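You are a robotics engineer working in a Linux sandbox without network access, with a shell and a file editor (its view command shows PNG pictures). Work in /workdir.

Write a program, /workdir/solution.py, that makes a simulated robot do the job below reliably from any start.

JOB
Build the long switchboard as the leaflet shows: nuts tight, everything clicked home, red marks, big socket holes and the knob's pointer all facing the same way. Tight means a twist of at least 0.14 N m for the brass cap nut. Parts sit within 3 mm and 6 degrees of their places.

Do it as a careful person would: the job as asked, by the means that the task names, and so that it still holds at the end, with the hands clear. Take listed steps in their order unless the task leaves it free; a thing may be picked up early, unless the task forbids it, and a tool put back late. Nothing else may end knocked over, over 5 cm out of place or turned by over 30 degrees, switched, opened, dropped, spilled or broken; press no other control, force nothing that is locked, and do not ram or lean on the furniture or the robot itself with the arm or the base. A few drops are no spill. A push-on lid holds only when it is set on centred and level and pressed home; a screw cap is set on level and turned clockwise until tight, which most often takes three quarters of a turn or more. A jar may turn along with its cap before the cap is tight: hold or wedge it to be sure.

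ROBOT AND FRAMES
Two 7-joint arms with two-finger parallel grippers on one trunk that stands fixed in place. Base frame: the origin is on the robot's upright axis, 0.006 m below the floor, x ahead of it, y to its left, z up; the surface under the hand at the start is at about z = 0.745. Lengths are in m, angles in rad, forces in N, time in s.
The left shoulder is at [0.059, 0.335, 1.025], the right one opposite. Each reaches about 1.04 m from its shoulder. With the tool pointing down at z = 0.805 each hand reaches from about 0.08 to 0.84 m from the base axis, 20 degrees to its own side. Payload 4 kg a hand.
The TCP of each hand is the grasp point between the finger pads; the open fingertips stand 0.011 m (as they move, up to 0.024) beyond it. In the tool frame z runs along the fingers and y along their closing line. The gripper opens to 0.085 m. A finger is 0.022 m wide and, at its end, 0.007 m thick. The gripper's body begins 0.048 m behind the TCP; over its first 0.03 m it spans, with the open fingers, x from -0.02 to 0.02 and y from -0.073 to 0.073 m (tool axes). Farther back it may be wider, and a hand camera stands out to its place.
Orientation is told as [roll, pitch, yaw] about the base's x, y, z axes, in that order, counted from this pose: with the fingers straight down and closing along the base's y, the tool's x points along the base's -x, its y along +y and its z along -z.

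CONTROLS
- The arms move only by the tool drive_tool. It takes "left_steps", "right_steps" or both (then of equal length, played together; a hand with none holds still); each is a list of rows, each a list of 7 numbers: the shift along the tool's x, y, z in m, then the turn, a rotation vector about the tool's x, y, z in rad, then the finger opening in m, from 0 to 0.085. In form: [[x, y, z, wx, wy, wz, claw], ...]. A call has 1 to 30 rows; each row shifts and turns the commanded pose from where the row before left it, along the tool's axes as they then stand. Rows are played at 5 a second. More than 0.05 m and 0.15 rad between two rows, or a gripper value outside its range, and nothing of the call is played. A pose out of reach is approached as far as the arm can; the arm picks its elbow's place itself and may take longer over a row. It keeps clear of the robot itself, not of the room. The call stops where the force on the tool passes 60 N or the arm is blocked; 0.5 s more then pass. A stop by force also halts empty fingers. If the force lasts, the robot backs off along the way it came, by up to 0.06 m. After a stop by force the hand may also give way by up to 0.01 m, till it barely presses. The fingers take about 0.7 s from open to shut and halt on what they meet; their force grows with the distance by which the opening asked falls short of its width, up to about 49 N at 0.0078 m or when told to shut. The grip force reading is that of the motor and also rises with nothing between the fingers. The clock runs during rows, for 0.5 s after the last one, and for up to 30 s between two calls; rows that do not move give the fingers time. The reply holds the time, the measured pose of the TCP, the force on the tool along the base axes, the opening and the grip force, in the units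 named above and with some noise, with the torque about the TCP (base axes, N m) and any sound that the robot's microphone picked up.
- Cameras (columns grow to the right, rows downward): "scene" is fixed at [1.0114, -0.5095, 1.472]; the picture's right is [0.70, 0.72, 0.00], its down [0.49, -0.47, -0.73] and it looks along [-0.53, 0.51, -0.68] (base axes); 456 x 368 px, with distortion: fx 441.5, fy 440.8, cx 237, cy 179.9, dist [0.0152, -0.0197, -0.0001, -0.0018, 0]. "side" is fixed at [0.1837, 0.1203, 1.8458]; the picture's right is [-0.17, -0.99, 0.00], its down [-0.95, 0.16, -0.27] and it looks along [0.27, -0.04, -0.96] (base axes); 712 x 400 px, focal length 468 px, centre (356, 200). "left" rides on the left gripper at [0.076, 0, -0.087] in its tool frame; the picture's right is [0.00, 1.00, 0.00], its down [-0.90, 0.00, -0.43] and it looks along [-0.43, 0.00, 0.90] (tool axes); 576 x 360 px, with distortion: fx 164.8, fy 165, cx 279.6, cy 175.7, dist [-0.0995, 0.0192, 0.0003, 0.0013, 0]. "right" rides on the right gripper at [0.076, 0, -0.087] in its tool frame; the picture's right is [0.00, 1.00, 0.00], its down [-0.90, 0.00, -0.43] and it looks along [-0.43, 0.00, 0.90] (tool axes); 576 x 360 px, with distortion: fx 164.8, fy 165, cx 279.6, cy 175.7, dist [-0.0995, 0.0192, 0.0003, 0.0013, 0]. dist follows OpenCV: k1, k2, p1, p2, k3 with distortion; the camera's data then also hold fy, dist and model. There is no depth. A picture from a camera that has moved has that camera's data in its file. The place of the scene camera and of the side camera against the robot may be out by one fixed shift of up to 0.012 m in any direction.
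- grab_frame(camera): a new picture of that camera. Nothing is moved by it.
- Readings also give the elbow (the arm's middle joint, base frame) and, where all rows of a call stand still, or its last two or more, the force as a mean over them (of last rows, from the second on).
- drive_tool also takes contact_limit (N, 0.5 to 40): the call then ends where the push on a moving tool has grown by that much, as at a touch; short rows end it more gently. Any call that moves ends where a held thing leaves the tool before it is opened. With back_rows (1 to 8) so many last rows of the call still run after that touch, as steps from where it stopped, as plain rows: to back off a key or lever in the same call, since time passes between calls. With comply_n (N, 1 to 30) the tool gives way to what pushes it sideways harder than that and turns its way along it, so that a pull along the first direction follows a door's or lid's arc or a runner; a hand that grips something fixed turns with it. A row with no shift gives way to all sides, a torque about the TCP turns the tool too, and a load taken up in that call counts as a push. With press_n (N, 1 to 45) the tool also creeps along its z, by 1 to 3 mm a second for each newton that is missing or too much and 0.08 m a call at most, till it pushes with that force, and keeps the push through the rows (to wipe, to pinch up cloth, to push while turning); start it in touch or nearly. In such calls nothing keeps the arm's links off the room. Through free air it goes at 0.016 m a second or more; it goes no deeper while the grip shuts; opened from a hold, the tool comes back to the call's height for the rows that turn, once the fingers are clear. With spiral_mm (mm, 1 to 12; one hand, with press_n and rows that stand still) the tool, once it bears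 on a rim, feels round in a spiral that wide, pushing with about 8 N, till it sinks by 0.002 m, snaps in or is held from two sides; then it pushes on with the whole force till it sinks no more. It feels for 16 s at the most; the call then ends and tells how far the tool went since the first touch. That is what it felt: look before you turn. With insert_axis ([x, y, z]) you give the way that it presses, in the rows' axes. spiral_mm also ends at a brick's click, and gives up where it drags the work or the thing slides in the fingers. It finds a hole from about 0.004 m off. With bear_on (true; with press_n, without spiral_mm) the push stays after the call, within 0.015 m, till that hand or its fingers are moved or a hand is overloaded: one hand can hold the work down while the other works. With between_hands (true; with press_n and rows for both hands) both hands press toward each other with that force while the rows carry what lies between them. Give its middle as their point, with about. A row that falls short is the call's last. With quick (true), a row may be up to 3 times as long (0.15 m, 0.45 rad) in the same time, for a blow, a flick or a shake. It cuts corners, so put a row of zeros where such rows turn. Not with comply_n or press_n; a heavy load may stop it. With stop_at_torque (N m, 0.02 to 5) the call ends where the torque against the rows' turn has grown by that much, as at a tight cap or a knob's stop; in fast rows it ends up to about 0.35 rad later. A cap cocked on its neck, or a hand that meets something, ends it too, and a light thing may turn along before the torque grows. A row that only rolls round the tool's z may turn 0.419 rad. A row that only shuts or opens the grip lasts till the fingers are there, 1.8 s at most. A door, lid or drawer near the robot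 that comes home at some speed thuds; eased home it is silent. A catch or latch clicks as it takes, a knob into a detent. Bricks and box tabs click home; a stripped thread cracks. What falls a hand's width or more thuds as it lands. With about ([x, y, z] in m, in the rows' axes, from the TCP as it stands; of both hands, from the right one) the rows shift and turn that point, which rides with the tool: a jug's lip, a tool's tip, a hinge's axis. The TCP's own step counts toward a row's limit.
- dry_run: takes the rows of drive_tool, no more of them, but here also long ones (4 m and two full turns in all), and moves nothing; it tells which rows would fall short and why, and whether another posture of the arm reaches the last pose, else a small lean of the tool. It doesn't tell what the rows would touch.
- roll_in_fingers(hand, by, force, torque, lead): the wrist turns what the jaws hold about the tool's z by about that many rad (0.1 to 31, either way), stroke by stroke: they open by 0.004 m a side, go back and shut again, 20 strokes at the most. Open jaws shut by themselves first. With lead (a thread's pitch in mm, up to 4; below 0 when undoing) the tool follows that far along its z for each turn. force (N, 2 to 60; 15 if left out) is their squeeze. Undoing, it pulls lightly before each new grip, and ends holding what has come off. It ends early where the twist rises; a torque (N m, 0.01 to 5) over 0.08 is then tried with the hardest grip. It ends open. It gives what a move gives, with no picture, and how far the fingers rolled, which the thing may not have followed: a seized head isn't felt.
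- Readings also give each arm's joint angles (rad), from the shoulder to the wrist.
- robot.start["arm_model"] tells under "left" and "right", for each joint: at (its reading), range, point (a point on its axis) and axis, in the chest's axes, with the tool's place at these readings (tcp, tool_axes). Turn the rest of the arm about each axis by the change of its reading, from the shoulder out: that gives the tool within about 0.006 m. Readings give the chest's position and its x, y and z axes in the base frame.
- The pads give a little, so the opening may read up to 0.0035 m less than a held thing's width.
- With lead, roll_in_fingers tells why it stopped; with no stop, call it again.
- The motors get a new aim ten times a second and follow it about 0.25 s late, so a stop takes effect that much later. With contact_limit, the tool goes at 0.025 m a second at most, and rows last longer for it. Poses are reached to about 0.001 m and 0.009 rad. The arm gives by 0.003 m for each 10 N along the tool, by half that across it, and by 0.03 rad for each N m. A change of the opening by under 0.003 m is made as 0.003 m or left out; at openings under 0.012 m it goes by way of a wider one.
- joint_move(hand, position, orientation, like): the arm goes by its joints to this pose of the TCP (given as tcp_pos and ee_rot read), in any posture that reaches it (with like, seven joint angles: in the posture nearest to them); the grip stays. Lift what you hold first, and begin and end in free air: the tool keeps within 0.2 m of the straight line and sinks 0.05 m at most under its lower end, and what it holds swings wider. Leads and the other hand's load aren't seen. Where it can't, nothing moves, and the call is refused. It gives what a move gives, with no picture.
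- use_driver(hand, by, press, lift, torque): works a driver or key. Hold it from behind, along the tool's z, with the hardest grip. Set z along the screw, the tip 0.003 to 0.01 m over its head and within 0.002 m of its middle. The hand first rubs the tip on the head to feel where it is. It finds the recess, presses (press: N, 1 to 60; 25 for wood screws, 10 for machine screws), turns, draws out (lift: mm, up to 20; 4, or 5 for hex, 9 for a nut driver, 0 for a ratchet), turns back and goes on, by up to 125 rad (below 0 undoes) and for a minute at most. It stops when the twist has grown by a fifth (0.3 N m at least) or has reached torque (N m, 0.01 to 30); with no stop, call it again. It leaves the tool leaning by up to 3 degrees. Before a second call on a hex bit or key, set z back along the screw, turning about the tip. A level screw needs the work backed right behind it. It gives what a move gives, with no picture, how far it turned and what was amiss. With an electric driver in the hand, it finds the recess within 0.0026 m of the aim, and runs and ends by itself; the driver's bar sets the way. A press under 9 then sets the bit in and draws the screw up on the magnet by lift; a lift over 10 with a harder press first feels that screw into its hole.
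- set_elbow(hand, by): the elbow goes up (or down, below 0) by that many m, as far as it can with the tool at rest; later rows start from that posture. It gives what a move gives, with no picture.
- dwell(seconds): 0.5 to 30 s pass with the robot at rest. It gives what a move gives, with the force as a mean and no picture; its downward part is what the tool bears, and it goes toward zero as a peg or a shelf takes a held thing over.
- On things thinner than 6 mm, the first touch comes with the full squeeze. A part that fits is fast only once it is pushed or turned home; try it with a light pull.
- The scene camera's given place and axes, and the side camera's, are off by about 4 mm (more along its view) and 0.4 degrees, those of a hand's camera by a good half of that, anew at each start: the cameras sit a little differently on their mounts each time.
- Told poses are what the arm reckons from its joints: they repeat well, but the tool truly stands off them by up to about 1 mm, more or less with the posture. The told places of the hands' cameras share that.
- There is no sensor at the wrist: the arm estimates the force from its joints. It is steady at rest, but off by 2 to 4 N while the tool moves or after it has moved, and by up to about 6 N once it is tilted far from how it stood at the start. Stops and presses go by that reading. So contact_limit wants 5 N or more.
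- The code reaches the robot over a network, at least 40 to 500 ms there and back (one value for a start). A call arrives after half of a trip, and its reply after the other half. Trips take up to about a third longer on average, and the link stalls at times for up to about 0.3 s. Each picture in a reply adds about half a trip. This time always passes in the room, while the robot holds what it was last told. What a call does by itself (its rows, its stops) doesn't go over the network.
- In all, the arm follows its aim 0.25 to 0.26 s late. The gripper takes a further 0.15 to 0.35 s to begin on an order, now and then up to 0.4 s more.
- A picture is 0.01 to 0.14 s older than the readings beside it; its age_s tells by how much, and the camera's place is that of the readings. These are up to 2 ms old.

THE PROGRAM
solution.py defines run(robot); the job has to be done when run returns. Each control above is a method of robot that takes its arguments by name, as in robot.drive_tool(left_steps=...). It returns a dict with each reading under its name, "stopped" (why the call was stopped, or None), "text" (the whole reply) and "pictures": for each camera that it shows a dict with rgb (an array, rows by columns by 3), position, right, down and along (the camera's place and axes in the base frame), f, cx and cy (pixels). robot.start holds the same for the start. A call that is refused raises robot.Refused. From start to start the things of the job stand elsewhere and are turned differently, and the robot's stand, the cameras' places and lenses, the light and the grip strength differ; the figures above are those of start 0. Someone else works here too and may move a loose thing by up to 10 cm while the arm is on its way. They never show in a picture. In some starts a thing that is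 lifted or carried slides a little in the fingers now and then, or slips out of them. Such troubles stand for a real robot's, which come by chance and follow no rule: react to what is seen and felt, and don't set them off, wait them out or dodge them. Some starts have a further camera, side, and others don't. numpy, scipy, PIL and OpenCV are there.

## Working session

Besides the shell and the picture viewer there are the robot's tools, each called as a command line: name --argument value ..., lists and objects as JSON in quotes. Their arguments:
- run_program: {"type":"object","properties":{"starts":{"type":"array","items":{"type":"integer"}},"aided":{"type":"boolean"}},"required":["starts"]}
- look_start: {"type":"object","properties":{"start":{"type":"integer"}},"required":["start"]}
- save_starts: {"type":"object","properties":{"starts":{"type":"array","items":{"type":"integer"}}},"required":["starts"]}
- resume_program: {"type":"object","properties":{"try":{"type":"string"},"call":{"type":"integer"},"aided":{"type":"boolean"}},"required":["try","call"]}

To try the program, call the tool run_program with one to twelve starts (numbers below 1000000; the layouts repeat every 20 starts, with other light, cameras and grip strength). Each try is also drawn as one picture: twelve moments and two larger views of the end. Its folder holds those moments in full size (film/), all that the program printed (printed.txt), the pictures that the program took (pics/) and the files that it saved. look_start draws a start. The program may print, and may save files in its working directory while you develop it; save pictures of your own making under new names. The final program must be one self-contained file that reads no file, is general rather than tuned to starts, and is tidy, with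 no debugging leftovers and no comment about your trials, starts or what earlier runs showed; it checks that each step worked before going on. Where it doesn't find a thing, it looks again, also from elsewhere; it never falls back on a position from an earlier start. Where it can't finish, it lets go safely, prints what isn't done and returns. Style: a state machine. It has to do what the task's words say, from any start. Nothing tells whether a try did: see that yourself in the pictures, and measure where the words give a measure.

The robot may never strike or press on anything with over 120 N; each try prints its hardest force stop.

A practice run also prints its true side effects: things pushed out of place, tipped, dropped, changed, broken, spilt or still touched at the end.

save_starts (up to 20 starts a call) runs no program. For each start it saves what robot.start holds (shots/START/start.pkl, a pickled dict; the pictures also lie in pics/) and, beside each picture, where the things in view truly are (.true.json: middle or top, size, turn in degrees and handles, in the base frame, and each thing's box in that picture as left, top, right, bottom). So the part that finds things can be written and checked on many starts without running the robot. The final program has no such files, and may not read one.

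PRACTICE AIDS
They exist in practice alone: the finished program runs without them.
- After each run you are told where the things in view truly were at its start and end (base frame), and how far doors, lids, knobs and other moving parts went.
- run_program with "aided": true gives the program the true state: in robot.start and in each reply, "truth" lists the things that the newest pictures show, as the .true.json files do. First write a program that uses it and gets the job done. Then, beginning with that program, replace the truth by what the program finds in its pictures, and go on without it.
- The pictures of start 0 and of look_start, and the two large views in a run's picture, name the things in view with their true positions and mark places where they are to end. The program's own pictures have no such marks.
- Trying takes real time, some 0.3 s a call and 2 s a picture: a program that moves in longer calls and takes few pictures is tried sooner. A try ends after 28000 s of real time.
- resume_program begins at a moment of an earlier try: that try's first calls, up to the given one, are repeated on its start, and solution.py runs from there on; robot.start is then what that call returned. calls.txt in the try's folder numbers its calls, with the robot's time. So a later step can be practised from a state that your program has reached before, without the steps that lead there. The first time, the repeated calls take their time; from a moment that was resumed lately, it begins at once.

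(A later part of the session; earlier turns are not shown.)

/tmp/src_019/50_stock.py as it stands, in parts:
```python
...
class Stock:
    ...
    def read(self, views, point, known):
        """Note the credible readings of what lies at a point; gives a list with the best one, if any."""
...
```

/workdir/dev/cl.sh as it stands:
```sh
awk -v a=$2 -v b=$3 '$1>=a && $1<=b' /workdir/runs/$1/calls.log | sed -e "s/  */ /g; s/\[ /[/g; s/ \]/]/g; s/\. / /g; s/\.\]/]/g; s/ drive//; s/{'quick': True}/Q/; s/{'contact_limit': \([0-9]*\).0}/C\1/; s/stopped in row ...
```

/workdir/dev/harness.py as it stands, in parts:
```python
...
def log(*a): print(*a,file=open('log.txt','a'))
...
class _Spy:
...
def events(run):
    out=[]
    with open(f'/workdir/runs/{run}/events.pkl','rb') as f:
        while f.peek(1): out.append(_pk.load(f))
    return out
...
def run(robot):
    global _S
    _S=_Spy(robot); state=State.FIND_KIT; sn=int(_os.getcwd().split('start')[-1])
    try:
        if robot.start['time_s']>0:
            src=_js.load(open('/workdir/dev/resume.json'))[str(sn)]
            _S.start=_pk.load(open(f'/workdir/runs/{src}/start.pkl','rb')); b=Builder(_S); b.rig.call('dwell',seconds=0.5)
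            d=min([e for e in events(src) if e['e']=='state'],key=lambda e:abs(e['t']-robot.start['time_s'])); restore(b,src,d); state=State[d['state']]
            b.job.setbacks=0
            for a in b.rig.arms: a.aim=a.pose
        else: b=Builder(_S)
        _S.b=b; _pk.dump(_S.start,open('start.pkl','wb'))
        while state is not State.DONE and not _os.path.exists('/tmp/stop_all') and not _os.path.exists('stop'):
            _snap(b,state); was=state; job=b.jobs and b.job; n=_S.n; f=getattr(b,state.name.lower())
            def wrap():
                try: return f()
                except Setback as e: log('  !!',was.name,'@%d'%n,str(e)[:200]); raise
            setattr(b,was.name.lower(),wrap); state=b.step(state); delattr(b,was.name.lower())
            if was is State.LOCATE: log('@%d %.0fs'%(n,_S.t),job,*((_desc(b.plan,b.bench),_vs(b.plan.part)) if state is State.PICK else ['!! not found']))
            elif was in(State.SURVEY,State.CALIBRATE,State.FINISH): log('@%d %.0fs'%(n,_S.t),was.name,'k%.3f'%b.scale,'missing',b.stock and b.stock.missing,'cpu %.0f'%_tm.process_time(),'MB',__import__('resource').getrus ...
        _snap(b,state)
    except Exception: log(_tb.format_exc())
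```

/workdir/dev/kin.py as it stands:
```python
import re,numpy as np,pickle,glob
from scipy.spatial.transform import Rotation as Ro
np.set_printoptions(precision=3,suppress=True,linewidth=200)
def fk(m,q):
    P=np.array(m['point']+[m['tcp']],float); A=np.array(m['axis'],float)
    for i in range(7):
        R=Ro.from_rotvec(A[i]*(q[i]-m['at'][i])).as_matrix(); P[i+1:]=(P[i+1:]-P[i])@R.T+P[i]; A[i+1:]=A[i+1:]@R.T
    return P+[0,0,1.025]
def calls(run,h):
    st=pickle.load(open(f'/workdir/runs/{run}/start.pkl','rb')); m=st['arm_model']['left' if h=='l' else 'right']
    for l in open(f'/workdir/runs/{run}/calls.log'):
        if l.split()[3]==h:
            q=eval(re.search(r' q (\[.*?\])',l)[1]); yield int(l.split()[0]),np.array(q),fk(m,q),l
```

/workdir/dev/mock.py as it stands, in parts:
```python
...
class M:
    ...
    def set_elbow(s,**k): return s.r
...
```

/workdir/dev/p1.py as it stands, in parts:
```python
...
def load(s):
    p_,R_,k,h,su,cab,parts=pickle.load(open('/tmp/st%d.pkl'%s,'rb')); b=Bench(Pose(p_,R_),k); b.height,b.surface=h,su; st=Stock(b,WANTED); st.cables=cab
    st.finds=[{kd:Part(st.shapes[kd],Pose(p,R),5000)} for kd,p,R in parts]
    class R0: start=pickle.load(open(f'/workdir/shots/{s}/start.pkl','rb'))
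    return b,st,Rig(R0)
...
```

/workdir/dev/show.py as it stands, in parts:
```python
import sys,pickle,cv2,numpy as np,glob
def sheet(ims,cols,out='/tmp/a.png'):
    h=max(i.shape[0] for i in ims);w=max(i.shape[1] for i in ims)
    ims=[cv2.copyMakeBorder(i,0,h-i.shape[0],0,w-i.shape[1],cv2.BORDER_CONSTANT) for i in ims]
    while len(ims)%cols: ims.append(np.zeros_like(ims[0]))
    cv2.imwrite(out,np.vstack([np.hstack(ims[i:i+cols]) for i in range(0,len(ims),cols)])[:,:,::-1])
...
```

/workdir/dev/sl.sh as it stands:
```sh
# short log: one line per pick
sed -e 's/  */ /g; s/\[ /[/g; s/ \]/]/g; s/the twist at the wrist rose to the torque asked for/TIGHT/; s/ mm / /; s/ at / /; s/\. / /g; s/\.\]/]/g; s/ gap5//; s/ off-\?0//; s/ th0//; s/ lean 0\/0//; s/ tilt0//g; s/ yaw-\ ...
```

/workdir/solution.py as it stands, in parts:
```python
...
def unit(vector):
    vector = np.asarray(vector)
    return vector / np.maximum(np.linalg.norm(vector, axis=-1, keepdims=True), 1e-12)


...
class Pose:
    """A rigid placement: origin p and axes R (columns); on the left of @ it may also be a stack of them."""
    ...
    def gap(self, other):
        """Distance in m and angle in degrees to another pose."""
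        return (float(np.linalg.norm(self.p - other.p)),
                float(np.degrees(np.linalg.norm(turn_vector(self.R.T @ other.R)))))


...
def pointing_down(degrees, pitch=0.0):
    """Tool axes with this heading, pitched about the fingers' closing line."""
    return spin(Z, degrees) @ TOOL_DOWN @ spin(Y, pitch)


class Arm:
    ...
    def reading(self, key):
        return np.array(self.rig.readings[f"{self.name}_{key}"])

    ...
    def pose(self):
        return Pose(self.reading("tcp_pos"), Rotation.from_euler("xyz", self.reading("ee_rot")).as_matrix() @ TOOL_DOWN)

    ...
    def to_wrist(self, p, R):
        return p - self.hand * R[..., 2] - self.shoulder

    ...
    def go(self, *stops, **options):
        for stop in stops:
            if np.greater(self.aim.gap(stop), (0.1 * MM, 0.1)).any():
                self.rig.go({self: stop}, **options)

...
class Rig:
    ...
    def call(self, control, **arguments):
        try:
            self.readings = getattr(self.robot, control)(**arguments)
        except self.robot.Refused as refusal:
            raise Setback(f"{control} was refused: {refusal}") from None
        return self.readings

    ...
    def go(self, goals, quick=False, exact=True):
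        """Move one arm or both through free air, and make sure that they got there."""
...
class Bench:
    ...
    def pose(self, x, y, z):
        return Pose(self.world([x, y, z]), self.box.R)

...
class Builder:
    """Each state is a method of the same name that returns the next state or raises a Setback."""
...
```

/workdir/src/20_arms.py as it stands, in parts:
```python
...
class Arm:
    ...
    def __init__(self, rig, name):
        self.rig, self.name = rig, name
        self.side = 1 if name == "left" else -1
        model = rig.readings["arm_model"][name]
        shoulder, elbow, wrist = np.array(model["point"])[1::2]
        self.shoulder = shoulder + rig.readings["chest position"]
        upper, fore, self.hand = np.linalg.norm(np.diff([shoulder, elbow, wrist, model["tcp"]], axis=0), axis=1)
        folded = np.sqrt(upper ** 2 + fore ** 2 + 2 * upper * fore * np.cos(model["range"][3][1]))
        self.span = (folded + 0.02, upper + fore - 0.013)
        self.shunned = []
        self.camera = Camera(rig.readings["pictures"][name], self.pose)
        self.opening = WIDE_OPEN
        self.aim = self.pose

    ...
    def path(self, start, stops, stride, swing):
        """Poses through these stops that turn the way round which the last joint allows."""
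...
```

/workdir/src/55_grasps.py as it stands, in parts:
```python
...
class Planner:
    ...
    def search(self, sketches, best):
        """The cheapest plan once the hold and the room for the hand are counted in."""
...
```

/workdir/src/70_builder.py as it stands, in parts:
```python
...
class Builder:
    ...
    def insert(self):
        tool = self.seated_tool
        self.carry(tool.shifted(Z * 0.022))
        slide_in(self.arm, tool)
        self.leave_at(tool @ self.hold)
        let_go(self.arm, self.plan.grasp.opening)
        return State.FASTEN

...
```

View /workdir/start0/pics/000_side.png

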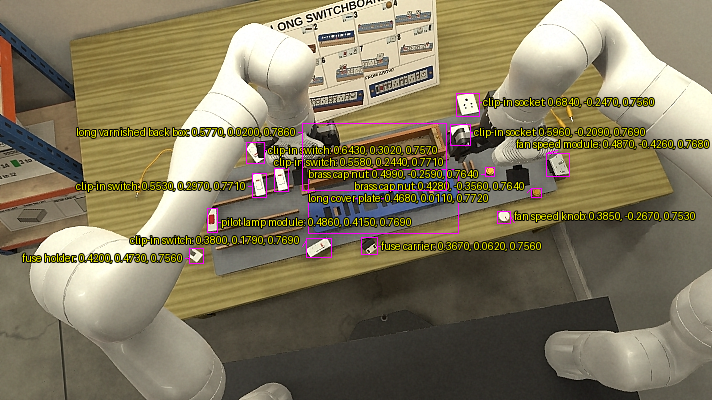

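```bash
cd /workdir && cat > /tmp/q.py <<'E'
import sys; sys.path.insert(0,'/workdir/dev')
from kin import *
def box(run):
    with open(f'/workdir/runs/{run}/events.pkl','rb') as f:
        while 1:
            e=pickle.load(f)
            if 'box' in e: return e['box']
def swivel(P):
    S,E,W=P[1],P[3],P[5]; a=(W-S)/np.linalg.norm(W-S); u=np.array([0,0,1.])-a*a[2]; u/=np.linalg.norm(u); return np.degrees(np.arctan2((E-S)@np.cross(a,u),(E-S)@u))
import cv2
im=np.full((1000,1300,3),255,np.uint8)
for i,s in enumerate((1,3,4,5,7,8,9,10,13,19)):
    run=f'020_start{s}'; p,R=box(run); C=list(calls(run,'r')); L=list(calls(run,'l')); loc=lambda P:(P-p)@R
    print(s,'R max elbow/wrist/tcp',np.max([loc(c[2])[[3,5,7],0] for c in C],0),'L',np.min([loc(c[2])[[3,5,7],0] for c in L],0),'shoulder',loc(C[0][2][1])[:2],'blocked',[loc(c[2][3])[:2] for c in C if 'blocked' in c[3]][:2])
    cv2.line(im,(0,50+100*i),(1300,50+100*i),(200,200,200)); cv2.putText(im,str(s),(0,20+100*i),0,.5,(0,0,0))
    for D,col in((C,(0,0,255)),(L,(255,0,0))):
        for n,q,P,l in D: cv2.circle(im,(n,int(50+100*i-swivel(P))),1,col,-1)
cv2.imwrite('/tmp/a.png',im)
E
python /tmp/q.py; grep elbow runs/007_start{0,1,3,5}/log.txt | cut -c1-220
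```

```text
1 R max elbow/wrist/tcp [0.55  0.554 0.555] L [-0.619 -0.488 -0.488] shoulder [ 0.335 -0.513] blocked []
3 R max elbow/wrist/tcp [0.667 0.571 0.57 ] L [-0.678 -0.54  -0.541] shoulder [ 0.368 -0.444] blocked [array([ 0.653, -0.327]), array([ 0.653, -0.349])]
4 R max elbow/wrist/tcp [0.664 0.545 0.544] L [-0.509 -0.498 -0.497] shoulder [ 0.376 -0.472] blocked [array([ 0.657, -0.263]), array([ 0.652, -0.267])]
5 R max elbow/wrist/tcp [0.664 0.593 0.593] L [-0.546 -0.53  -0.529] shoulder [ 0.397 -0.513] blocked [array([ 0.655, -0.426]), array([ 0.652, -0.445])]
7 R max elbow/wrist/tcp [0.471 0.532 0.508] L [-0.598 -0.53  -0.528] shoulder [ 0.284 -0.598] blocked []
8 R max elbow/wrist/tcp [0.45  0.504 0.483] L [-0.749 -0.625 -0.552] shoulder [ 0.258 -0.696] blocked []
9 R max elbow/wrist/tcp [0.649 0.623 0.623] L [-0.235 -0.488 -0.489] shoulder [ 0.401 -0.456] blocked []
10 R max elbow/wrist/tcp [0.574 0.612 0.539] L [-0.564 -0.572 -0.573] shoulder [ 0.283 -0.685] blocked []
13 R max elbow/wrist/tcp [0.621 0.488 0.455] L [-0.792 -0.625 -0.625] shoulder [ 0.264 -0.483] blocked []
19 R max elbow/wrist/tcp [0.666 0.494 0.492] L [-0.589 -0.681 -0.558] shoulder [ 0.268 -0.548] blocked [array([ 0.655, -0.502]), array([ 0.665, -0.489])]
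runs/007_start0/log.txt:elbow 2.0 [-0.094, 0.529, -0.714, 1.356, 0.342, 1.379, 2.525] [0.209, 0.443, -0.19, 1.37, 0.082, 1.333, 2.74]
runs/007_start0/log.txt:elbow 3.9 [-0.035, 0.33, -0.703, 1.386, 0.211, 1.503, 2.485] [0.168, 0.283, -0.398, 1.393, 0.11, 1.489, 2.581]
runs/007_start1/log.txt:elbow 1.5 [-0.204, 0.559, -0.857, 1.421, 0.422, 1.353, 2.473] [-0.031, 0.475, -0.532, 1.428, 0.243, 1.304, 2.625]
runs/007_start1/log.txt:elbow 3.8 [-0.037, 0.534, -0.675, 1.295, 0.328, 1.422, 2.522] [0.382, 0.447, 0.045, 1.312, -0.021, 1.382, 2.803]
runs/007_start3/log.txt:elbow 1.9 [0.581, 0.422, 1.009, 1.381, -0.353, 1.527, -2.74] [0.26, 0.332, 0.473, 1.37, -0.148, 1.475, -2.937]
runs/007_start3/log.txt:elbow 3.3 [-0.005, 0.374, -0.709, 1.45, 0.244, 1.405, 2.431] [0.12, 0.337, -0.511, 1.456, 0.166, 1.391, 2.505]
runs/007_start5/log.txt:elbow 1.4 [-0.204, 0.208, -0.679, 1.552, 0.131, 1.428, 2.662] [-0.204, 0.208, -0.679, 1.552, 0.133, 1.429, 2.662]
runs/007_start5/log.txt:elbow 3.1 [-0.075, 0.302, -0.698, 1.443, 0.194, 1.466, 2.52] [0.208, 0.248, -0.293, 1.454, 0.072, 1.45, 2.639]
```

View /tmp/a.png

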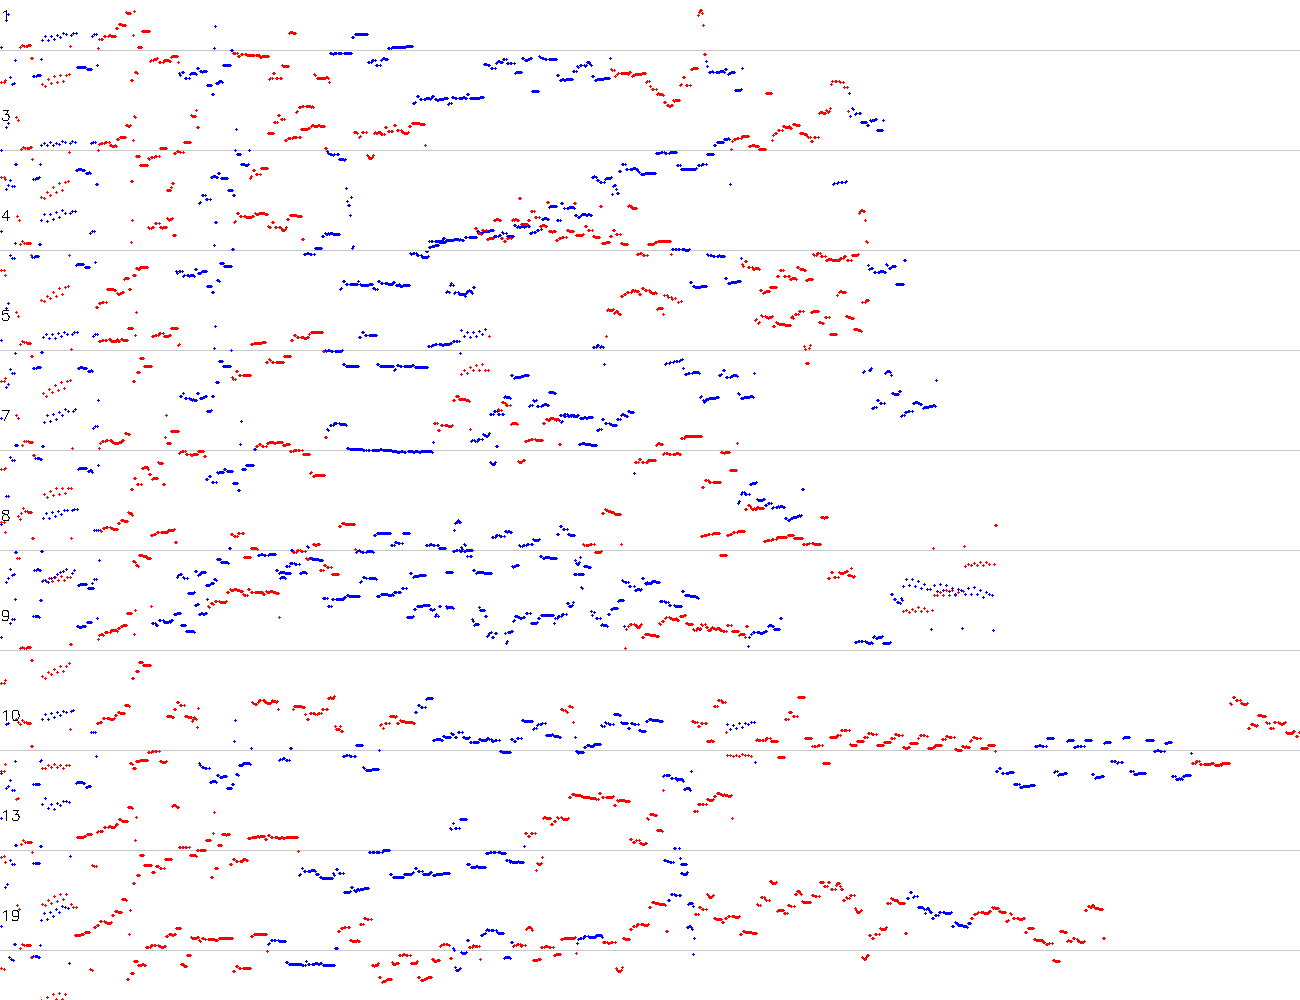

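```bash
cd /workdir
cat > /tmp/exp.py <<'E'

def run(robot):
    global _S
    _S=_Spy(robot); b=Builder(_S)
    def sw(a):
        S,E=a.shoulder,a.reading('elbow'); w=unit(a.to_wrist(a.pose.p,a.pose.R)); u=unit(Z-w*w[2]); return round(np.degrees(np.arctan2((E-S)@np.cross(w,u),(E-S)@u)))
    b.rig.go({a:Pose([.42,.42*a.side,.95],pointing_down(180)) for a in b.rig.arms},quick=True)
    a=b.rig.arms[1]
    for k,(p,h,pi) in enumerate((([.42,-.42,.95],180,0),([.5,-.1,.9],90,0),([.4,-.35,.88],270,0),([.55,-.1,.9],80,0),([.36,-.3,.9],260,0),([.45,-.25,.88],270,-35),([.45,-.25,.88],270,30),([.7,-.3,.9],100,0),([.4,-.3,.9],200,0))):
        a.go(Pose(p,pointing_down(h,pi)),quick=True,exact=False); o=[sw(a)]; P=a.pose
        for by in ((.1,.1,.1),(.02,.02,.02),(.3,.3))[k%3]:
            t=_S.t
            try: r=b.rig.call('set_elbow',hand='right',by=by); o+=[(by,sw(a),round(_S.t-t,1))]
            except Setback: pass
        log(p,h,pi,o,'q',a.reading('joint angles'),'moved',np.round(P.gap(a.pose),4)*[1e3,1],r['stopped'])
    log({k:v for k,v in r.items() if not k.startswith(('left','right','chest','text'))})
E
cat src/*.py dev/harness.py /tmp/exp.py > solution.py
```

```text
(no output)
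```

run_program --starts '[7]' --aided true

```text
start 7: the program ran to its end; ended at 70 s after 34 calls; force stops 0; side effects: none; picture: runs/021_start7/film.png
truly, at the start (base frame, m): long cover plate middle [0.516, 0.003, 0.768], turned -84.0 degrees; brass cap nut middle [0.485, -0.327, 0.759], turned 103.0 degrees; brass cap nut middle [0.453, -0.354, 0.748], turned 19.0 degrees; clip-in socket middle [0.651, -0.213, 0.765], turned -84.0 degrees; clip-in socket middle [0.742, -0.232, 0.751], turned 29.0 degrees; clip-in switch middle [0.582, 0.4, 0.766], turned -84.0 degrees; clip-in switch middle [0.675, 0.411, 0.752], turned 39.0 degrees; clip-in switch middle [0.594, 0.293, 0.766], turned -84.0 degrees; clip-in switch middle [0.697, 0.252, 0.75], turned -171.0 degrees; clip-in switch middle [0.415, 0.076, 0.752], turned 154.0 degrees; fuse holder middle [0.622, 0.481, 0.751], turned -121.0 degrees; pilot lamp module middle [0.436, 0.405, 0.765], turned -98.0 degrees; fan speed module middle [0.727, -0.421, 0.762], turned 87.0 degrees; fuse carrier middle [0.413, 0.005, 0.748], turned 20.0 degrees; fan speed knob middle [0.613, -0.402, 0.76], turned 116.0 degrees; long varnished back box middle [0.625, 0.016, 0.782], turned -84.0 degrees
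truly, at the end (base frame, m): long cover plate middle [0.516, 0.003, 0.768], turned -84.0 degrees; brass cap nut middle [0.485, -0.327, 0.759], turned 103.0 degrees; brass cap nut middle [0.453, -0.354, 0.748], turned 19.0 degrees; clip-in socket middle [0.651, -0.213, 0.765], turned -84.0 degrees; clip-in socket middle [0.742, -0.232, 0.751], turned 29.0 degrees; clip-in switch middle [0.582, 0.4, 0.766], turned -84.0 degrees; clip-in switch middle [0.675, 0.411, 0.752], turned 39.0 degrees; clip-in switch middle [0.594, 0.293, 0.766], turned -84.0 degrees; clip-in switch middle [0.697, 0.252, 0.75], turned -171.0 degrees; clip-in switch middle [0.415, 0.076, 0.752], turned 154.0 degrees; fuse holder middle [0.622, 0.481, 0.751], turned -121.0 degrees; pilot lamp module middle [0.436, 0.405, 0.765], turned -98.0 degrees; fan speed module middle [0.727, -0.421, 0.762], turned 87.0 degrees; fuse carrier middle [0.413, 0.005, 0.748], turned 20.0 degrees; fan speed knob middle [0.613, -0.402, 0.76], turned 116.0 degrees; yellow link plug middle [0.554, 0.603, 0.746], turned 88.0 degrees
```

```bash
cd /workdir && cat runs/021_start7/log.txt | cut -c1-400
```

```text
[0.42, -0.42, 0.95] 180 0 [1, (0.1, 1, 1.1), (0.1, 1, 1.1), (0.1, 1, 1.2)] q [-0.3  0.3 -0.   1.9  0.   1.   0.2] moved [0. 0.] None
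[0.5, -0.1, 0.9] 90 0 [-44, (0.02, -38, 1.4), (0.02, -30, 1.5), (0.02, -21, 1.6)] q [ 0.9  0.6  0.6  1.6 -0.4  1.1 -1.7] moved [0.9 0. ] None
[0.4, -0.35, 0.88] 270 0 [51, (0.3, 1, 3.6), (0.3, 1, 1.2)] q [-0.1  0.3 -0.1  2.1  0.   0.7  1.6] moved [0.2 0.1] None
[0.55, -0.1, 0.9] 80 0 [-60, (0.1, -15, 2.7), (0.1, -9, 1.5), (0.1, -9, 1.2)] q [ 0.6  0.7  0.3  1.4 -0.2  1.1 -2. ] moved [0.3 0.1] None
[0.36, -0.3, 0.9] 260 0 [44, (0.02, 38, 1.3), (0.02, 33, 1.4), (0.02, 25, 1.4)] q [-0.8  0.4 -1.1  2.2  0.5  0.9  0.7] moved [0.5 0.4] None
[0.45, -0.25, 0.88] 270 -35 [34, (0.3, 3, 2.6), (0.3, 3, 1.1)] q [ 0.5  0.6 -0.1  1.7  0.6  1.2  0.6] moved [0.8 0.1] None
[0.45, -0.25, 0.88] 270 30 [21, (0.1, 8, 1.9), (0.1, 8, 1.2), (0.1, 8, 1.1)] q [-0.4  0.5 -0.2  2.  -0.5  0.8  2.1] moved [0.9 0. ] None
[0.7, -0.3, 0.9] 100 0 [-41, (0.02, -28, 1.6), (0.02, -7, 2.0), (0.02, -8, 1.1)] q [ 0.1  0.9  0.2  0.9 -0.1  1.3 -1.4] moved [0.4 0.2] None
[0.4, -0.3, 0.9] 200 0 [12, (0.3, 4, 1.8), (0.3, 4, 1.2)] q [-0.1  0.3 -0.2  2.1  0.1  0.8  0.2] moved [0.5 0.2] None
{'stopped': None, 'time_s': 70.2, 'truth': [{'name': 'long cover plate', 'centre': [0.516, 0.003, 0.768], 'size': [0.353, 0.076, 0.003], 'yaw': -84.0, 'tilt': 0, 'foot_top_z': [0.766, 0.769]}, {'name': 'brass cap nut', 'centre': [0.485, -0.327, 0.759], 'size': [0.019, 0.019, 0.014], 'yaw': 103.0, 'tilt': 0, 'foot_top_z': [0.752, 0.766]}, {'name': 'brass cap nut', 'centre': [0.453, -0.354, 0.748], 
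```

```bash
cd /workdir && sh dev/cl.sh 020_start5 841 860 | cut -c1-150; for s in 1 3 4 7 8 9 10 13 19; do n=$(grep 'knob.*FIT' runs/020_start$s/log.txt | tail -1 | sed 's/@\([0-9]*\).*/\1/'); echo s$s; sh dev/cl.sh 020_start$s $((n+20)) $((n+42)) | grep -B1 -A1 "'press_n': [234]5" | cut -c1-110; done
```

```text
841 1540.5 r 7 C6 [574.1 -41.4 849.8] [0 0 -79.4] w 0.0245 F [-1.6, -0.1, -2.1] TOUCH
842 1544.9 r 5 {'press_n': 9, 'spiral_mm': 3} [571.9 -42.7 840] [0.5 0 -79.6] w 0.0245 F [-1.2, 0.0, -2.4] sank
843 1546.6 r 3 [572.1 -42.7 840] [0.5 0.1 -79.7] w 0.0343 F [-0.9, -0.3, -3.6] 
844 1547.6 r 2 [571.6 -42.6 864.6] [0.5 0.1 -79.7] w 0.0343 F [-0.2, -0.5, -1.1] 
845 1549.5 r 3 [571.7 -42.7 864.6] [0.5 0.1 -79.7] w 0.0 F [-0.2, -0.4, -1.2] 
846 1554.7 r 23 [573.9 -40.5 864.6] [-0.1 -11.9 119.8] w 0.0 F [-0.5, -2.7, -0.1] 
847 1556.5 r 8 C6 [574.3 -41 854] [0 -11.9 119.9] w 0.0 F [0.6, -1.2, 0.6] TOUCH
848 1558.2 r 5 {'press_n': 25} [575.1 -40.6 852.6] [-0.5 -11.6 120] w 0.0 F [-6.7, -5.9, 23.8] 
849 1559.8 r 5 {'press_n': 35} [575.4 -40.3 852.4] [-0.6 -11.4 120] w 0.0 F [-9.7, -8.3, 34.6] 
850 1561.5 r 5 {'press_n': 45} [575.5 -39.8 852.4] [-0.9 -11.2 120] w 0.0 F [-11.4, -9.7, 45.0] 
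851 1563.1 r 5 [576.7 -40 853.6] [-0.5 -11.8 120] w 0.0 F [1.5, -2.0, 5.6] 
852 1564.1 r 2 [574.3 -40.9 863.6] [0 -11.9 119.9] w 0.0 F [0.3, -2.3, -1.6] 
853 1565.2 r 2 [576.6 -40.3 868.9] [-0.5 -11.9 120] w 0.0 F [-0.5, -1.1, -1.9] 
854 1567.2 r 7 [574.7 -41.4 864.5] [0 -0.1 91.4] w 0.0 F [-0.2, -1.3, -1.3] 
855 1569.5 r 8 C6 [574.8 -41.2 852.3] [0 -0.1 91.4] w 0.0 F [-1.4, -1.6, -1.3] TOUCH
856 1570.6 r 2 [573.8 -41.4 866.8] [0 -0.1 91.4] w 0.0 F [-1.1, -0.5, -1.1] 
857 1572.6 r 3 [573.8 -41.4 866.9] [0 -0.1 91.4] w 0.0615 F [-1.1, -0.6, -1.2] 
858 1573.7 r 2 [573.5 -41.7 836.6] [0 -0.1 91.4] w 0.0615 F [-0.7, -2.6, -1.6] 
859 1575.9 r 8 C6 [573.7 -41.2 825.1] [0 -0.1 91.4] w 0.0615 F [-2.1, -1.0, -0.3] TOUCH
860 1577.2 r 3 [573.6 -41.5 869.8] [-0.1 -0.1 91.4] w 0.0615 F [-0.1, -1.6, -0.3] 
s1
674 1354.1 r 8 C6 [557 -68.2 847.2] [0 -12 120.2] w 0.0 F [0.1, 0.2, 3.3] TOUCH
675 1355.7 r 5 {'press_n': 25} [557.4 -68.9 845.2] [-0.3 -11.8 120.2] w 0.0 F [-4.6, -2.0, 25.6] snap 
676 1356.9 r 3 [556 -68.5 846.4] [0.2 -11.9 120.1] w 0.0 F [0.4, 0.5, 1.6] 
s3
801 1530.0 r 8 C6 [500 -62.4 849.6] [0.1 -12.1 120.1] w 0.0 F [-0.7, 0.2, 1.6] TOUCH
802 1531.7 r 5 {'press_n': 25} [500.7 -62.2 847.7] [-0.3 -11.8 120.2] w 0.0 F [-6.8, -5.0, 24.6] snap 
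803 1533.0 r 3 [500.1 -62.6 848.3] [0.2 -12.2 120] w 0.0 F [0.5, -2.6, 0.9] 
s4
807 1521.1 r 8 C6 [552.9 -106.7 846.3] [0.1 -11.9 109.9] w 0.0 F [1.1, 1.4, 1.4] TOUCH
808 1522.7 r 5 {'press_n': 25} [553.1 -107 844.3] [-0.1 -11.9 110] w 0.0 F [-6.5, -1.3, 25.6] snap 
809 1523.8 r 3 [553.2 -107 845.3] [0.1 -11.9 109.9] w 0.0 F [1.2, 1.9, 1.5] 
s7
731 1552.5 r 8 C6 [640.5 -106.6 849.1] [-0.3 -12.1 110.1] w 0.0 F [-0.8, 3.1, -0.5] TOUCH
732 1554.3 r 5 {'press_n': 25} [640.9 -106.9 846.8] [-0.3 -11.8 110] w 0.0 F [-8.0, -1.7, 23.0] snap 
733 1555.8 r 3 [640.7 -106.5 847.4] [0 -12.1 110] w 0.0 F [-0.7, 1.8, 4.5] 
s8
795 1695.7 r 8 C6 [735.3 -119.5 843.7] [-0.1 -25.1 99.9] w 0.0 F [0.4, 0.0, 0.1] TOUCH
796 1697.4 r 5 {'press_n': 25} [735.8 -119.7 842.4] [-0.9 -25.3 100.4] w 0.0 F [-5.6, -3.0, 22.8] 
797 1699.2 r 5 {'press_n': 35} [736 -119.8 841.5] [-1.2 -25.3 100.6] w 0.0 F [-9.1, -4.7, 34.1] snap 
798 1700.7 r 4 [736.2 -119.5 841.9] [-0.5 -25 100.3] w 0.0 F [-1.6, 0.1, 12.1] 
s9
687 1299.6 r 8 C6 [493.2 -9.7 845.2] [-0.1 -12 130.1] w 0.0 F [0.7, 1.1, 0.2] TOUCH
688 1301.2 r 5 {'press_n': 25} [493.3 -10 843.4] [-0.4 -11.6 130.1] w 0.0 F [-3.9, -4.6, 23.9] snap 
689 1302.3 r 3 [493.3 -10.2 844.1] [0.1 -12.2 130] w 0.0 F [0.7, 0.1, 0.1] 
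s10
1259 2364.3 r 8 C6 [733 -101.3 841.4] [-0.1 -25.2 100] w 0.0 F [3.5, 0.3, 1.0] TOUCH
1260 2366.0 r 5 {'press_n': 25} [733.6 -101.2 840.7] [-0.8 -25.4 100.2] w 0.0 F [-4.4, -2.9, 23.7] 
1261 2367.7 r 5 {'press_n': 35} [733.9 -101.3 839.4] [-0.9 -25.5 100.3] w 0.0 F [-9.1, -5.4, 33.3] snap 
1262 2369.2 r 4 [734 -101 839.8] [-0.5 -25 100.1] w 0.0 F [-0.3, -1.5, 12.3] 
s13
658 1375.2 r 8 C6 [559.5 -246.4 853.6] [0 -11.9 100] w 0.0 F [0.1, -0.7, 1.8] TOUCH
659 1376.8 r 5 {'press_n': 25} [560 -246.5 851.7] [-0.3 -11.5 100] w 0.0 F [-5.8, -2.4, 25.3] snap 
660 1378.1 r 3 [559.6 -246.2 853.3] [0.2 -11.9 99.9] w 0.0 F [0.3, -0.3, 0.6] 
s19
1035 2114.5 r 8 C6 [599.9 -146.7 850] [-0.2 -11.9 109.8] w 0.0 F [0.8, -0.4, 0.6] TOUCH
1036 2116.3 r 5 {'press_n': 25} [600.2 -147 848.5] [-0.6 -11.5 109.9] w 0.0 F [-6.5, -4.0, 25.4] 
1037 2118.1 r 5 {'press_n': 35} [600.1 -147 847.8] [-0.7 -11.4 109.9] w 0.0 F [-9.9, -5.8, 35.0] snap 
1038 2119.8 r 4 [600.3 -146.9 848.7] [0 -11.6 109.7] w 0.0 F [-0.9, -1.5, 5.8] 
```

```bash
cd /workdir && cat > dev/tr.sh <<'E'
# troubles of a run: sh dev/tr.sh 020 [width]
for d in /workdir/runs/$1_start*; do r=$(basename $d); echo "== $r picks $(grep -c ' FIT \| set c' $d/log.txt) snaps $(grep -o 'snap .*' $d/log.txt | sort | uniq -c | tr -s ' \n' ' ' | sed 's/ snap /x/g')"; sh /workdir/dev/sl.sh $r | grep '!!\|IS \|Trace\|thud\|dry\|missing [1-9] ' | sed 's/|hold <[^>]*>//; s/|touch [-0-9.]*//g; s/|roll [0-9]* *//g; s/the fingers //g; s/the arm was //g; s/ (upper arm on something outside)//g; s/|snap [0-9]*//' | cut -c1-${2:-230}; done
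E
sh dev/tr.sh 020
```

```text
== 020_start1 picks 19 snaps  8x25 3x35 1x9 
@481 1078s switch +90 [-327 8 -31] t6 sc1435 l FIT c10 w53 off-6 d4 th8 lean 14/8 <[-0.4 0.2 -1.8] yaw-0 tilt10>|!! PICK @493 met something on their way in
== 020_start10 picks 39 snaps  7x25 4x35 
@276 797s socket -34 [-3 -121 -26] t159 sc1386 r set c47 w54 d2 th135 lean 29/38 -> [304 -119] t97 <[5.6 71.9 9.5] yaw-7>|!! PICK @288 closed to 0 instead of 54 mm
@302 836s socket -34 !! not found
@484 1121s switch +0 [-262 0 -26] sc1390 l FIT c11 w54 d2 th15 lean 15/15 <[0.1 0.7 -0.8]>|!! PICK @497 the part did not come free
@508 1151s switch +0 [-263 1 -26] sc1452 l FIT c11 w54 d2 th15 lean 15/15 <[-0.1 0.9 -0.8]>|!! PICK @519 the part did not come free
@689 1435s switch +90 [1 -123 -19] t130 sc399 r set c51 w22 d0 th90 lean 52/46 -> [303 -130] t100 <[4.9 -5.3 6.4] yaw7 tilt54>|!! PICK @703 met something on their way in
@711 1467s switch +90 !! not found
@1032 1931s lamp -112 [-431 80 -40] sc1473 l FIT c2 w54 d4 th8 lean 7/8 <[-0.2 0.2 -1.6] yaw180>|in 18.5 s7.8 s7.9 8.3 s8.0|!! INSERT @1056 it did not enter its seat
@1071 2016s lamp -112 [-432 81 -40] sc1470 l FIT c2 w54 d4 th8 lean 8/8 <[-0.9 -0.2 -1.6] yaw180>|in 19.3 s8.3 s8.3 8.4 s9.3|!! INSERT @1094 it did not enter its seat
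@1108 2100s lamp -112 [-432 80 -39] sc1474 l FIT c2 w54 d4 th8 lean 7/8 <[-1 0.7 -1.6] yaw180>|in 19.5 s8.1 s8.0 8.3 s8.2 8.4|!! INSERT @1132 it did not enter its seat
== 020_start13 picks 18 snaps  8x25 3x35 1x9 
@661 1394s carrier -135 [105 -221 -48] t90 sc802 r set c22 w30 d0 th45 lean 45/45 -> [300 -95] <[-0.3 -0.9 0] yaw-90 tilt90>|dry right hand would fall short: row 2, 3, 4, 5, 6 (row 2: joint 4 its end (1 is at the shoulder); short 
== 020_start19 picks 32 snaps  10x25 1x35 1x45 
@333 897s switch +0 [-217 -208 -35] t143 sc1009 r set c42 w33 off-6 d0 th150 lean 31/50 -> [355 -95] t100 <IS fuse holder[-6.5 -0.4 9.5] yaw-169 tilt26>|!! PICK @346 closed to 0 instead of 33 mm
@357 932s switch +0 [-215 -203 -36] t30 sc1107 r FIT c10 w54 d2 lean 30/0 <IS fuse holder[0.6 0.7 0.1] yaw4 tilt29>|in 13.9 s14.7 14.7 s13.0 15.1 s14.0|!! INSERT @381 it did not enter its seat
@396 1035s switch +0 [-216 -204 -37] t28 sc994 r FIT c8 w54 d2 lean 28/0 <IS fuse holder[0.3 0.8 0.3] yaw2 tilt28>|in 17.3 s17.4 17.5 s18.7 18.9 s17.4 17.5|!! INSERT @420 it did not enter its seat
@437 1139s switch +0 [-217 -205 -35] t142 sc1005 l set c55 w54 gap2 off-6 d-3 th112 lean 51/12 -> [5 -125] t100 <IS fuse holder[-5.6 0.1 8.1] yaw-168 tilt29>
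@465 1194s switch +0 !! not found
@806 1746s holder -135 [358 -90 -34] t79 sc936 r set c26 w54 d4 th38 lean 42/37 -> [360 -95] <[-0.2 -0.2 -0.5] yaw1 tilt79>|!! PICK @817 blocked
@822 1768s holder -135 [358 -90 -34] t79 sc972 r set c26 w54 d4 th38 lean 42/37 -> [360 -95] <[-0.2 -0.7 -0.2] yaw1 tilt79>|!! PICK @833 met something on their way in
== 020_start3 picks 23 snaps  11x25 1x35 
@247 671s socket -34 [417 83 -37] t25 sc2621 r FIT c3 w52 d4 lean 25/0 <[0.1 -0.2 -1] yaw-0 tilt26>|!! ALIGN @266 it slipped out of the fingers
@272 711s socket -34 !! not found
@378 882s socket +56 !! not found
@728 1426s fan +124 [439 -101 -42] sc2764 r FIT c2 w52 d4 th8 lean 8/8 <[-0 0.4 -0.5]>|in 19.1 s5.5|!! LOCATE @763 blocked
@763 1475s knob +124 !! not found|!! LOCATE @768 blocked
@768 1480s knob +124 !! not found
@804 1548s carrier -135 [83 -220 -49] t90 sc899 r set c31 w30 gap3 off-6 d2 th52 lean 38/53 -> [-0 -125] <[0.2 0.3 -0.6] yaw90 tilt90>|!! LOCATE @830 blocked
@830 1578s carrier -135 !! not found|!! LOCATE @834 blocked
@834 1582s carrier -135 !! not found|!! LOCATE @838 blocked
@838 1587s carrier -135 !! not found|!! LOCATE @842 blocked
@842 1593s carrier -135 !! not found
== 020_start4 picks 25 snaps  10x25 2x35 
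@498 1093s switch +90 [309 -125 -34] t70 sc771 r set c24 w53 d4 th38 lean 33/37 -> [300 -125] <[-0.4 -0.6 0.4] yaw-1 tilt70>|!! SET_DOWN @517 blocked
@525 1132s switch +90 [309 -125 -35] t70 sc952 r set c28 w53 d4 th38 lean 33/37 -> [300 -125] <[-0.5 -1.7 -0.2] yaw-2 tilt70>|!! SET_DOWN @545 blocked
@553 1171s switch +90 [309 -125 -34] t70 sc958 r set c32 w53 d4 th38 lean 33/37 -> [300 -125] <[-0.6 -1.2 0.6] yaw0 tilt70>|!! SET_DOWN @572 blocked
@580 1207s switch +90 [309 -125 -34] t70 sc1042 r set c36 w53 d4 th38 lean 33/37 -> [300 -125] <[0.4 -1.2 0.4] yaw-0 tilt70>|!! SET_DOWN @598 blocked
@607 1245s switch +90 [309 -125 -35] t70 sc927 r set c40 w53 d4 th38 lean 33/37 -> [300 -125] <[0.4 -1.7 -0.4] yaw-1 tilt70>|!! SET_DOWN @626 blocked
== 020_start5 picks 24 snaps  9x25 2x35 
@425 966s switch +22 [-386 85 -42] sc1530 l FIT c3 w53 d4 <[-0.8 0.1 -0.9]>|!! PICK @437 closed to 0 instead of 53 mm
@447 992s switch +22 !! not found
@618 1222s holder -135 [297 -104 -37] t180 sc810 r set c43 w30 off-6 d4 th135 lean 45/26 -> [300 -89] t109 <[-0 2.5 1.3] yaw180 tilt79>|!! PICK @629 met something on their way in
@636 1244s holder -135 [301 -101 -34] t79 sc1072 r set c22 w53 d4 th45 lean 34/45 -> [-0 -125] <[-0.4 -0.6 -0.2] yaw-2 tilt79>|!! LOCATE @662 blocked
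@662 1274s holder -135 !! not found|!! LOCATE @666 blocked
@666 1280s holder -135 !! not found|!! LOCATE @670 blocked
@670 1285s holder -135 !! not found|!! LOCATE @674 blocked
@674 1289s holder -135 !! not found|!! LOCATE @677 blocked
@677 1293s holder -135 !! not found
@816 1516s knob +124 [359 -90 -37] sc619 r FIT c2 w25 d4 <[-0.4 -0.8 -0.8] yaw1>|in 12.0 s2.2|!! LOCATE @860 blocked
@860 1582s carrier -135 !! not found|!! LOCATE @864 blocked
@864 1591s carrier -135 !! not found
== 020_start7 picks 21 snaps  11x25 1x35 
@96 177s nut +163 [349 -213 -49] sc201 r FIT c0 w19 d4 <[-31.5 -27 -11.5] yaw-102>|!! PICK @108 closed to 0 instead of 19 mm
@119 210s nut +163 !! not found
== 020_start8 picks 24 snaps  9x25 2x35 
@619 1421s holder -135 [-234 -202 -44] sc1682 l FIT c2 w53 d4 th8 lean 8/7 <[-0.5 -0.3 -0.2] yaw180>|dry left hand would fall short: row 7, 8, 9 (row 7: joint 7 its end (1 is at the shoulder); short by 0.031 m and 0.332 rad; anoth
@657 1481s lamp -112 [-314 -67 -31] t5 sc1394 l FIT c14 w53 off6 d2 lean 5/0 <[0.1 -0.5 -1] yaw180 tilt6>|dry left hand would fall short: row 7, 8, 9 (row 7: joint 7 its end (1 is at the shoulder); short by 0.052 m and 0.454 rad; 
@850 1802s carrier -135 [-1 -125 -33] sc761 l FIT c3 w13 d0 th8 lean 7/8 <[0.3 -0.3 -1.2] yaw180>|in 14.2 s2.2|!! FASTEN @881 a pose was out of reach
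@889 1858s carrier -135 !! not found
@899 1891s SURVEY k0.965 missing 1 cpu 59 MB 237 
@929 1930s SURVEY k0.965 missing 1 cpu 61 MB 237 
@960 1969s SURVEY k0.965 missing 1 cpu 62 MB 237 
@991 1982s FINISH k0.965 missing 1 cpu 62 MB 237 ['carrier -135 mm']|
== 020_start9 picks 20 snaps  11x25 1x35 
@240 718s socket +56 [232 0 -31] sc2752 r FIT c4 w55 d4 <[0.8 -1.3 -0.6]>|in 1.5|!! LOCATE @277 a pose was out of reach
@277 759s switch -90 !! not found
@427 959s switch +90 [-250 119 -47] t180 sc861 l set c65 w34 off6 d-0 th135 lean 45/45 -> [0 -125] t180 <[-0.7 0.8 2.5] yaw173 tilt180>|dry left hand would fall short: row 5, 6, 7, 8 (row 5: joint 4 its end (1 is at the shoulder);
@484 1035s switch +90 [5 -128 -35] t70 sc966 l set c27 w55 d4 th45 lean 25/45 -> [-60 -95] <[-0.7 -0.7 -0.3] yaw0 tilt70>|dry left hand would fall short: row 7 (row 7: the arm would meet the robot's body; short by 0.011 m and 0.27
```

```bash
cd /workdir && cat > dev/ins.py <<'E'
import sys,re,glob,collections
D=collections.defaultdict(list)
for f in sorted(glob.glob(f'/workdir/runs/{sys.argv[1]}_start*/log.txt')):
    L=open(f).read().split('\n')
    for i,l in enumerate(L):
        if ' FIT ' in l: k=l.split()[2]
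        if l.startswith('   in '):
            h=l.split()[1:]; t=re.search(r'touch (.*)',' '.join(L[i+1:i+2])); D[k].append((float(h[-1].strip('s')),float(h[0]),sum('s' in x for x in h),t and float(t[1]),f.split('start')[1][:-8]))
for k,v in D.items():
    print(k,len(v),'spirals',dict(collections.Counter(x[2] for x in v)),'landed',sorted(round(x[1]) for x in v if x[2]),'\n   worst (final/touch/start)',' '.join(f'{x[0]}/{x[3]}/s{x[4]}' for x in sorted(v,key=lambda x:-x[0])[:7]))
E
python dev/ins.py 020; grep -h -A2 'roll.*rose' runs/020_start*/log.txt | grep touch | awk '{if(NR%2)a=$2; else printf "%.1f ",a-$2}'; echo; grep -h roll runs/020_start*/log.txt | awk '{s+=$2; if($3){printf "%d%s ",s,($4=="twist"?"":$0); s=0}}'; echo; sh dev/sl.sh 020_start10 | grep 'switch +90' | cut -c1-200
```

```text
plate 10 spirals {0: 9, 1: 1} landed [14] 
   worst (final/touch/start) 1.6/None/s10 1.1/None/s13 1.0/None/s4 1.0/None/s7 1.0/None/s8 0.9/None/s19 0.9/None/s9
nut 20 spirals {1: 15, 0: 5} landed [5, 5, 5, 5, 5, 5, 5, 5, 6, 6, 6, 7, 10, 10, 11] 
   worst (final/touch/start) 6.5/5.3/s1 5.9/4.1/s13 5.4/4.6/s19 5.2/3.9/s4 5.2/3.8/s5 5.2/5.1/s9 5.1/4.5/s8
socket 20 spirals {0: 17, 1: 3} landed [5, 13, 15] 
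   worst (final/touch/start) 6.0/2.4/s8 5.0/2.2/s10 3.9/1.5/s7 3.8/2.0/s10 3.4/2.5/s7 3.1/1.4/s8 2.7/1.5/s5
switch 51 spirals {0: 26, 1: 23, 3: 2} landed [5, 5, 5, 5, 6, 6, 6, 7, 7, 8, 8, 13, 13, 14, 14, 14, 14, 14, 15, 15, 17, 17, 19, 20, 21] 
   worst (final/touch/start) 17.5/None/s19 14.0/None/s19 7.5/3.9/s13 7.4/4.0/s1 7.4/1.5/s4 6.4/3.7/s10 6.2/3.2/s8
holder 10 spirals {0: 3, 1: 7} landed [5, 5, 15, 16, 17, 17, 18] 
   worst (final/touch/start) 7.5/3.5/s8 5.9/4.8/s10 5.5/3.0/s19 5.2/3.8/s3 5.1/3.8/s13 5.0/3.2/s5 4.9/3.6/s7
lamp 13 spirals {1: 10, 3: 3} landed [4, 4, 6, 6, 7, 8, 16, 17, 18, 18, 19, 19, 20] 
   worst (final/touch/start) 9.3/None/s10 8.4/None/s10 8.0/None/s10 7.6/4.9/s10 7.1/4.8/s7 6.6/3.8/s3 6.4/2.4/s9
fan 10 spirals {1: 9, 0: 1} landed [5, 5, 6, 16, 16, 16, 17, 19, 19] 
   worst (final/touch/start) 7.4/5.9/s10 5.8/3.2/s19 5.5/3.2/s3 5.1/3.5/s4 5.0/3.8/s8 4.8/3.6/s5 4.4/3.8/s9
knob 10 spirals {0: 6, 1: 4} landed [11, 11, 12, 13] 
   worst (final/touch/start) 3.0/4.6/s10 2.2/3.1/s5 1.5/1.8/s19 1.3/1.4/s9 0.7/0.6/s13 0.7/1.6/s3 0.7/1.5/s7
carrier 10 spirals {1: 7, 0: 3} landed [11, 12, 12, 12, 13, 14, 17] 
   worst (final/touch/start) 4.7/5.2/s10 2.5/3.2/s5 2.2/None/s8 2.0/2.3/s3 1.9/2.1/s4 1.7/2.8/s9 1.2/1.8/s19
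-0.6 -0.4 -0.6 -0.4 -0.6 -1.0 -0.4 -0.5 -0.6 -0.1 -0.6 -0.6 -0.4 -0.8 -0.2 -0.7 0.1 -0.7 -0.5 -0.3 
43 43 39 38 40 40 37 38 31 31 42 42 37 37 32 32 38 38 41 42 
@660 1388s switch +90 [-346 92 -34] t54 sc905 l set c30 w22 d2 th68 lean 14/14 -> [4 -123] t54 <[-1.5 0.1 -2.1] yaw1 tilt54>
@689 1435s switch +90 [1 -123 -19] t130 sc399 r set c51 w22 d0 th90 lean 52/46 -> [303 -130] t100 <[4.9 -5.3 6.4] yaw7 tilt54>|!! PICK @703 the fingers met something on their way in
@711 1467s switch +90 !! not found
@753 1523s switch +90 [-14 -83 -35] t180 sc627 r set c55 w33 d4 th180 -> [300 -95] t180 <[-1 -0.2 -0.1] yaw180 tilt180>
@782 1566s switch +90 [300 -94 -35] t180 sc626 r set c42 w54 d0 th142 lean 37/43 -> [305 -125] t100 <[0.2 0.1 -0.2] yaw180 tilt180>
@809 1603s switch +90 [295 -126 -34] t139 sc441 r set c37 w54 d2 th120 lean 19/20 -> [300 -130] t100 <[-0.3 -5.5 3.1] yaw178 tilt70>
@834 1642s switch +90 [300 -131 -35] t136 sc540 r set c40 w54 d4 th120 lean 16/20 -> [300 -130] t100 <[5.4 0.9 2.1] yaw180 tilt70>
@861 1682s switch +90 [300 -132 -35] t137 sc545 r set c44 w54 d4 th120 lean 17/20 -> [300 -130] t100 <[5.8 0.7 2.2] yaw-179 tilt70>
@888 1720s switch +90 [300 -131 -35] t137 sc541 r set c48 w54 d2 th120 lean 17/20 -> [300 -130] t100 <[5.8 1 2] yaw179 tilt70>
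@915 1757s switch +90 [300 -130 -35] t136 sc548 r set c52 w54 d2 th120 lean 16/20 -> [300 -130] t100 <[5.7 1 2.1] yaw178 tilt70>
@939 1797s switch +90 [300 -131 -35] t137 sc527 r set c56 w54 d2 th120 lean 17/20 -> [300 -130] t100 <[5.9 0.4 2.3] yaw178 tilt70>
@967 1834s switch +90 [300 -131 -35] t136 sc534 r set c60 w54 d4 th128 lean 9/28 -> [305 -128] t100 <[5.7 0.8 1.9] yaw-180 tilt70>
@1353 2513s FINISH k0.982 missing 0 cpu 91 MB 234 ['switch +90 mm']|
```

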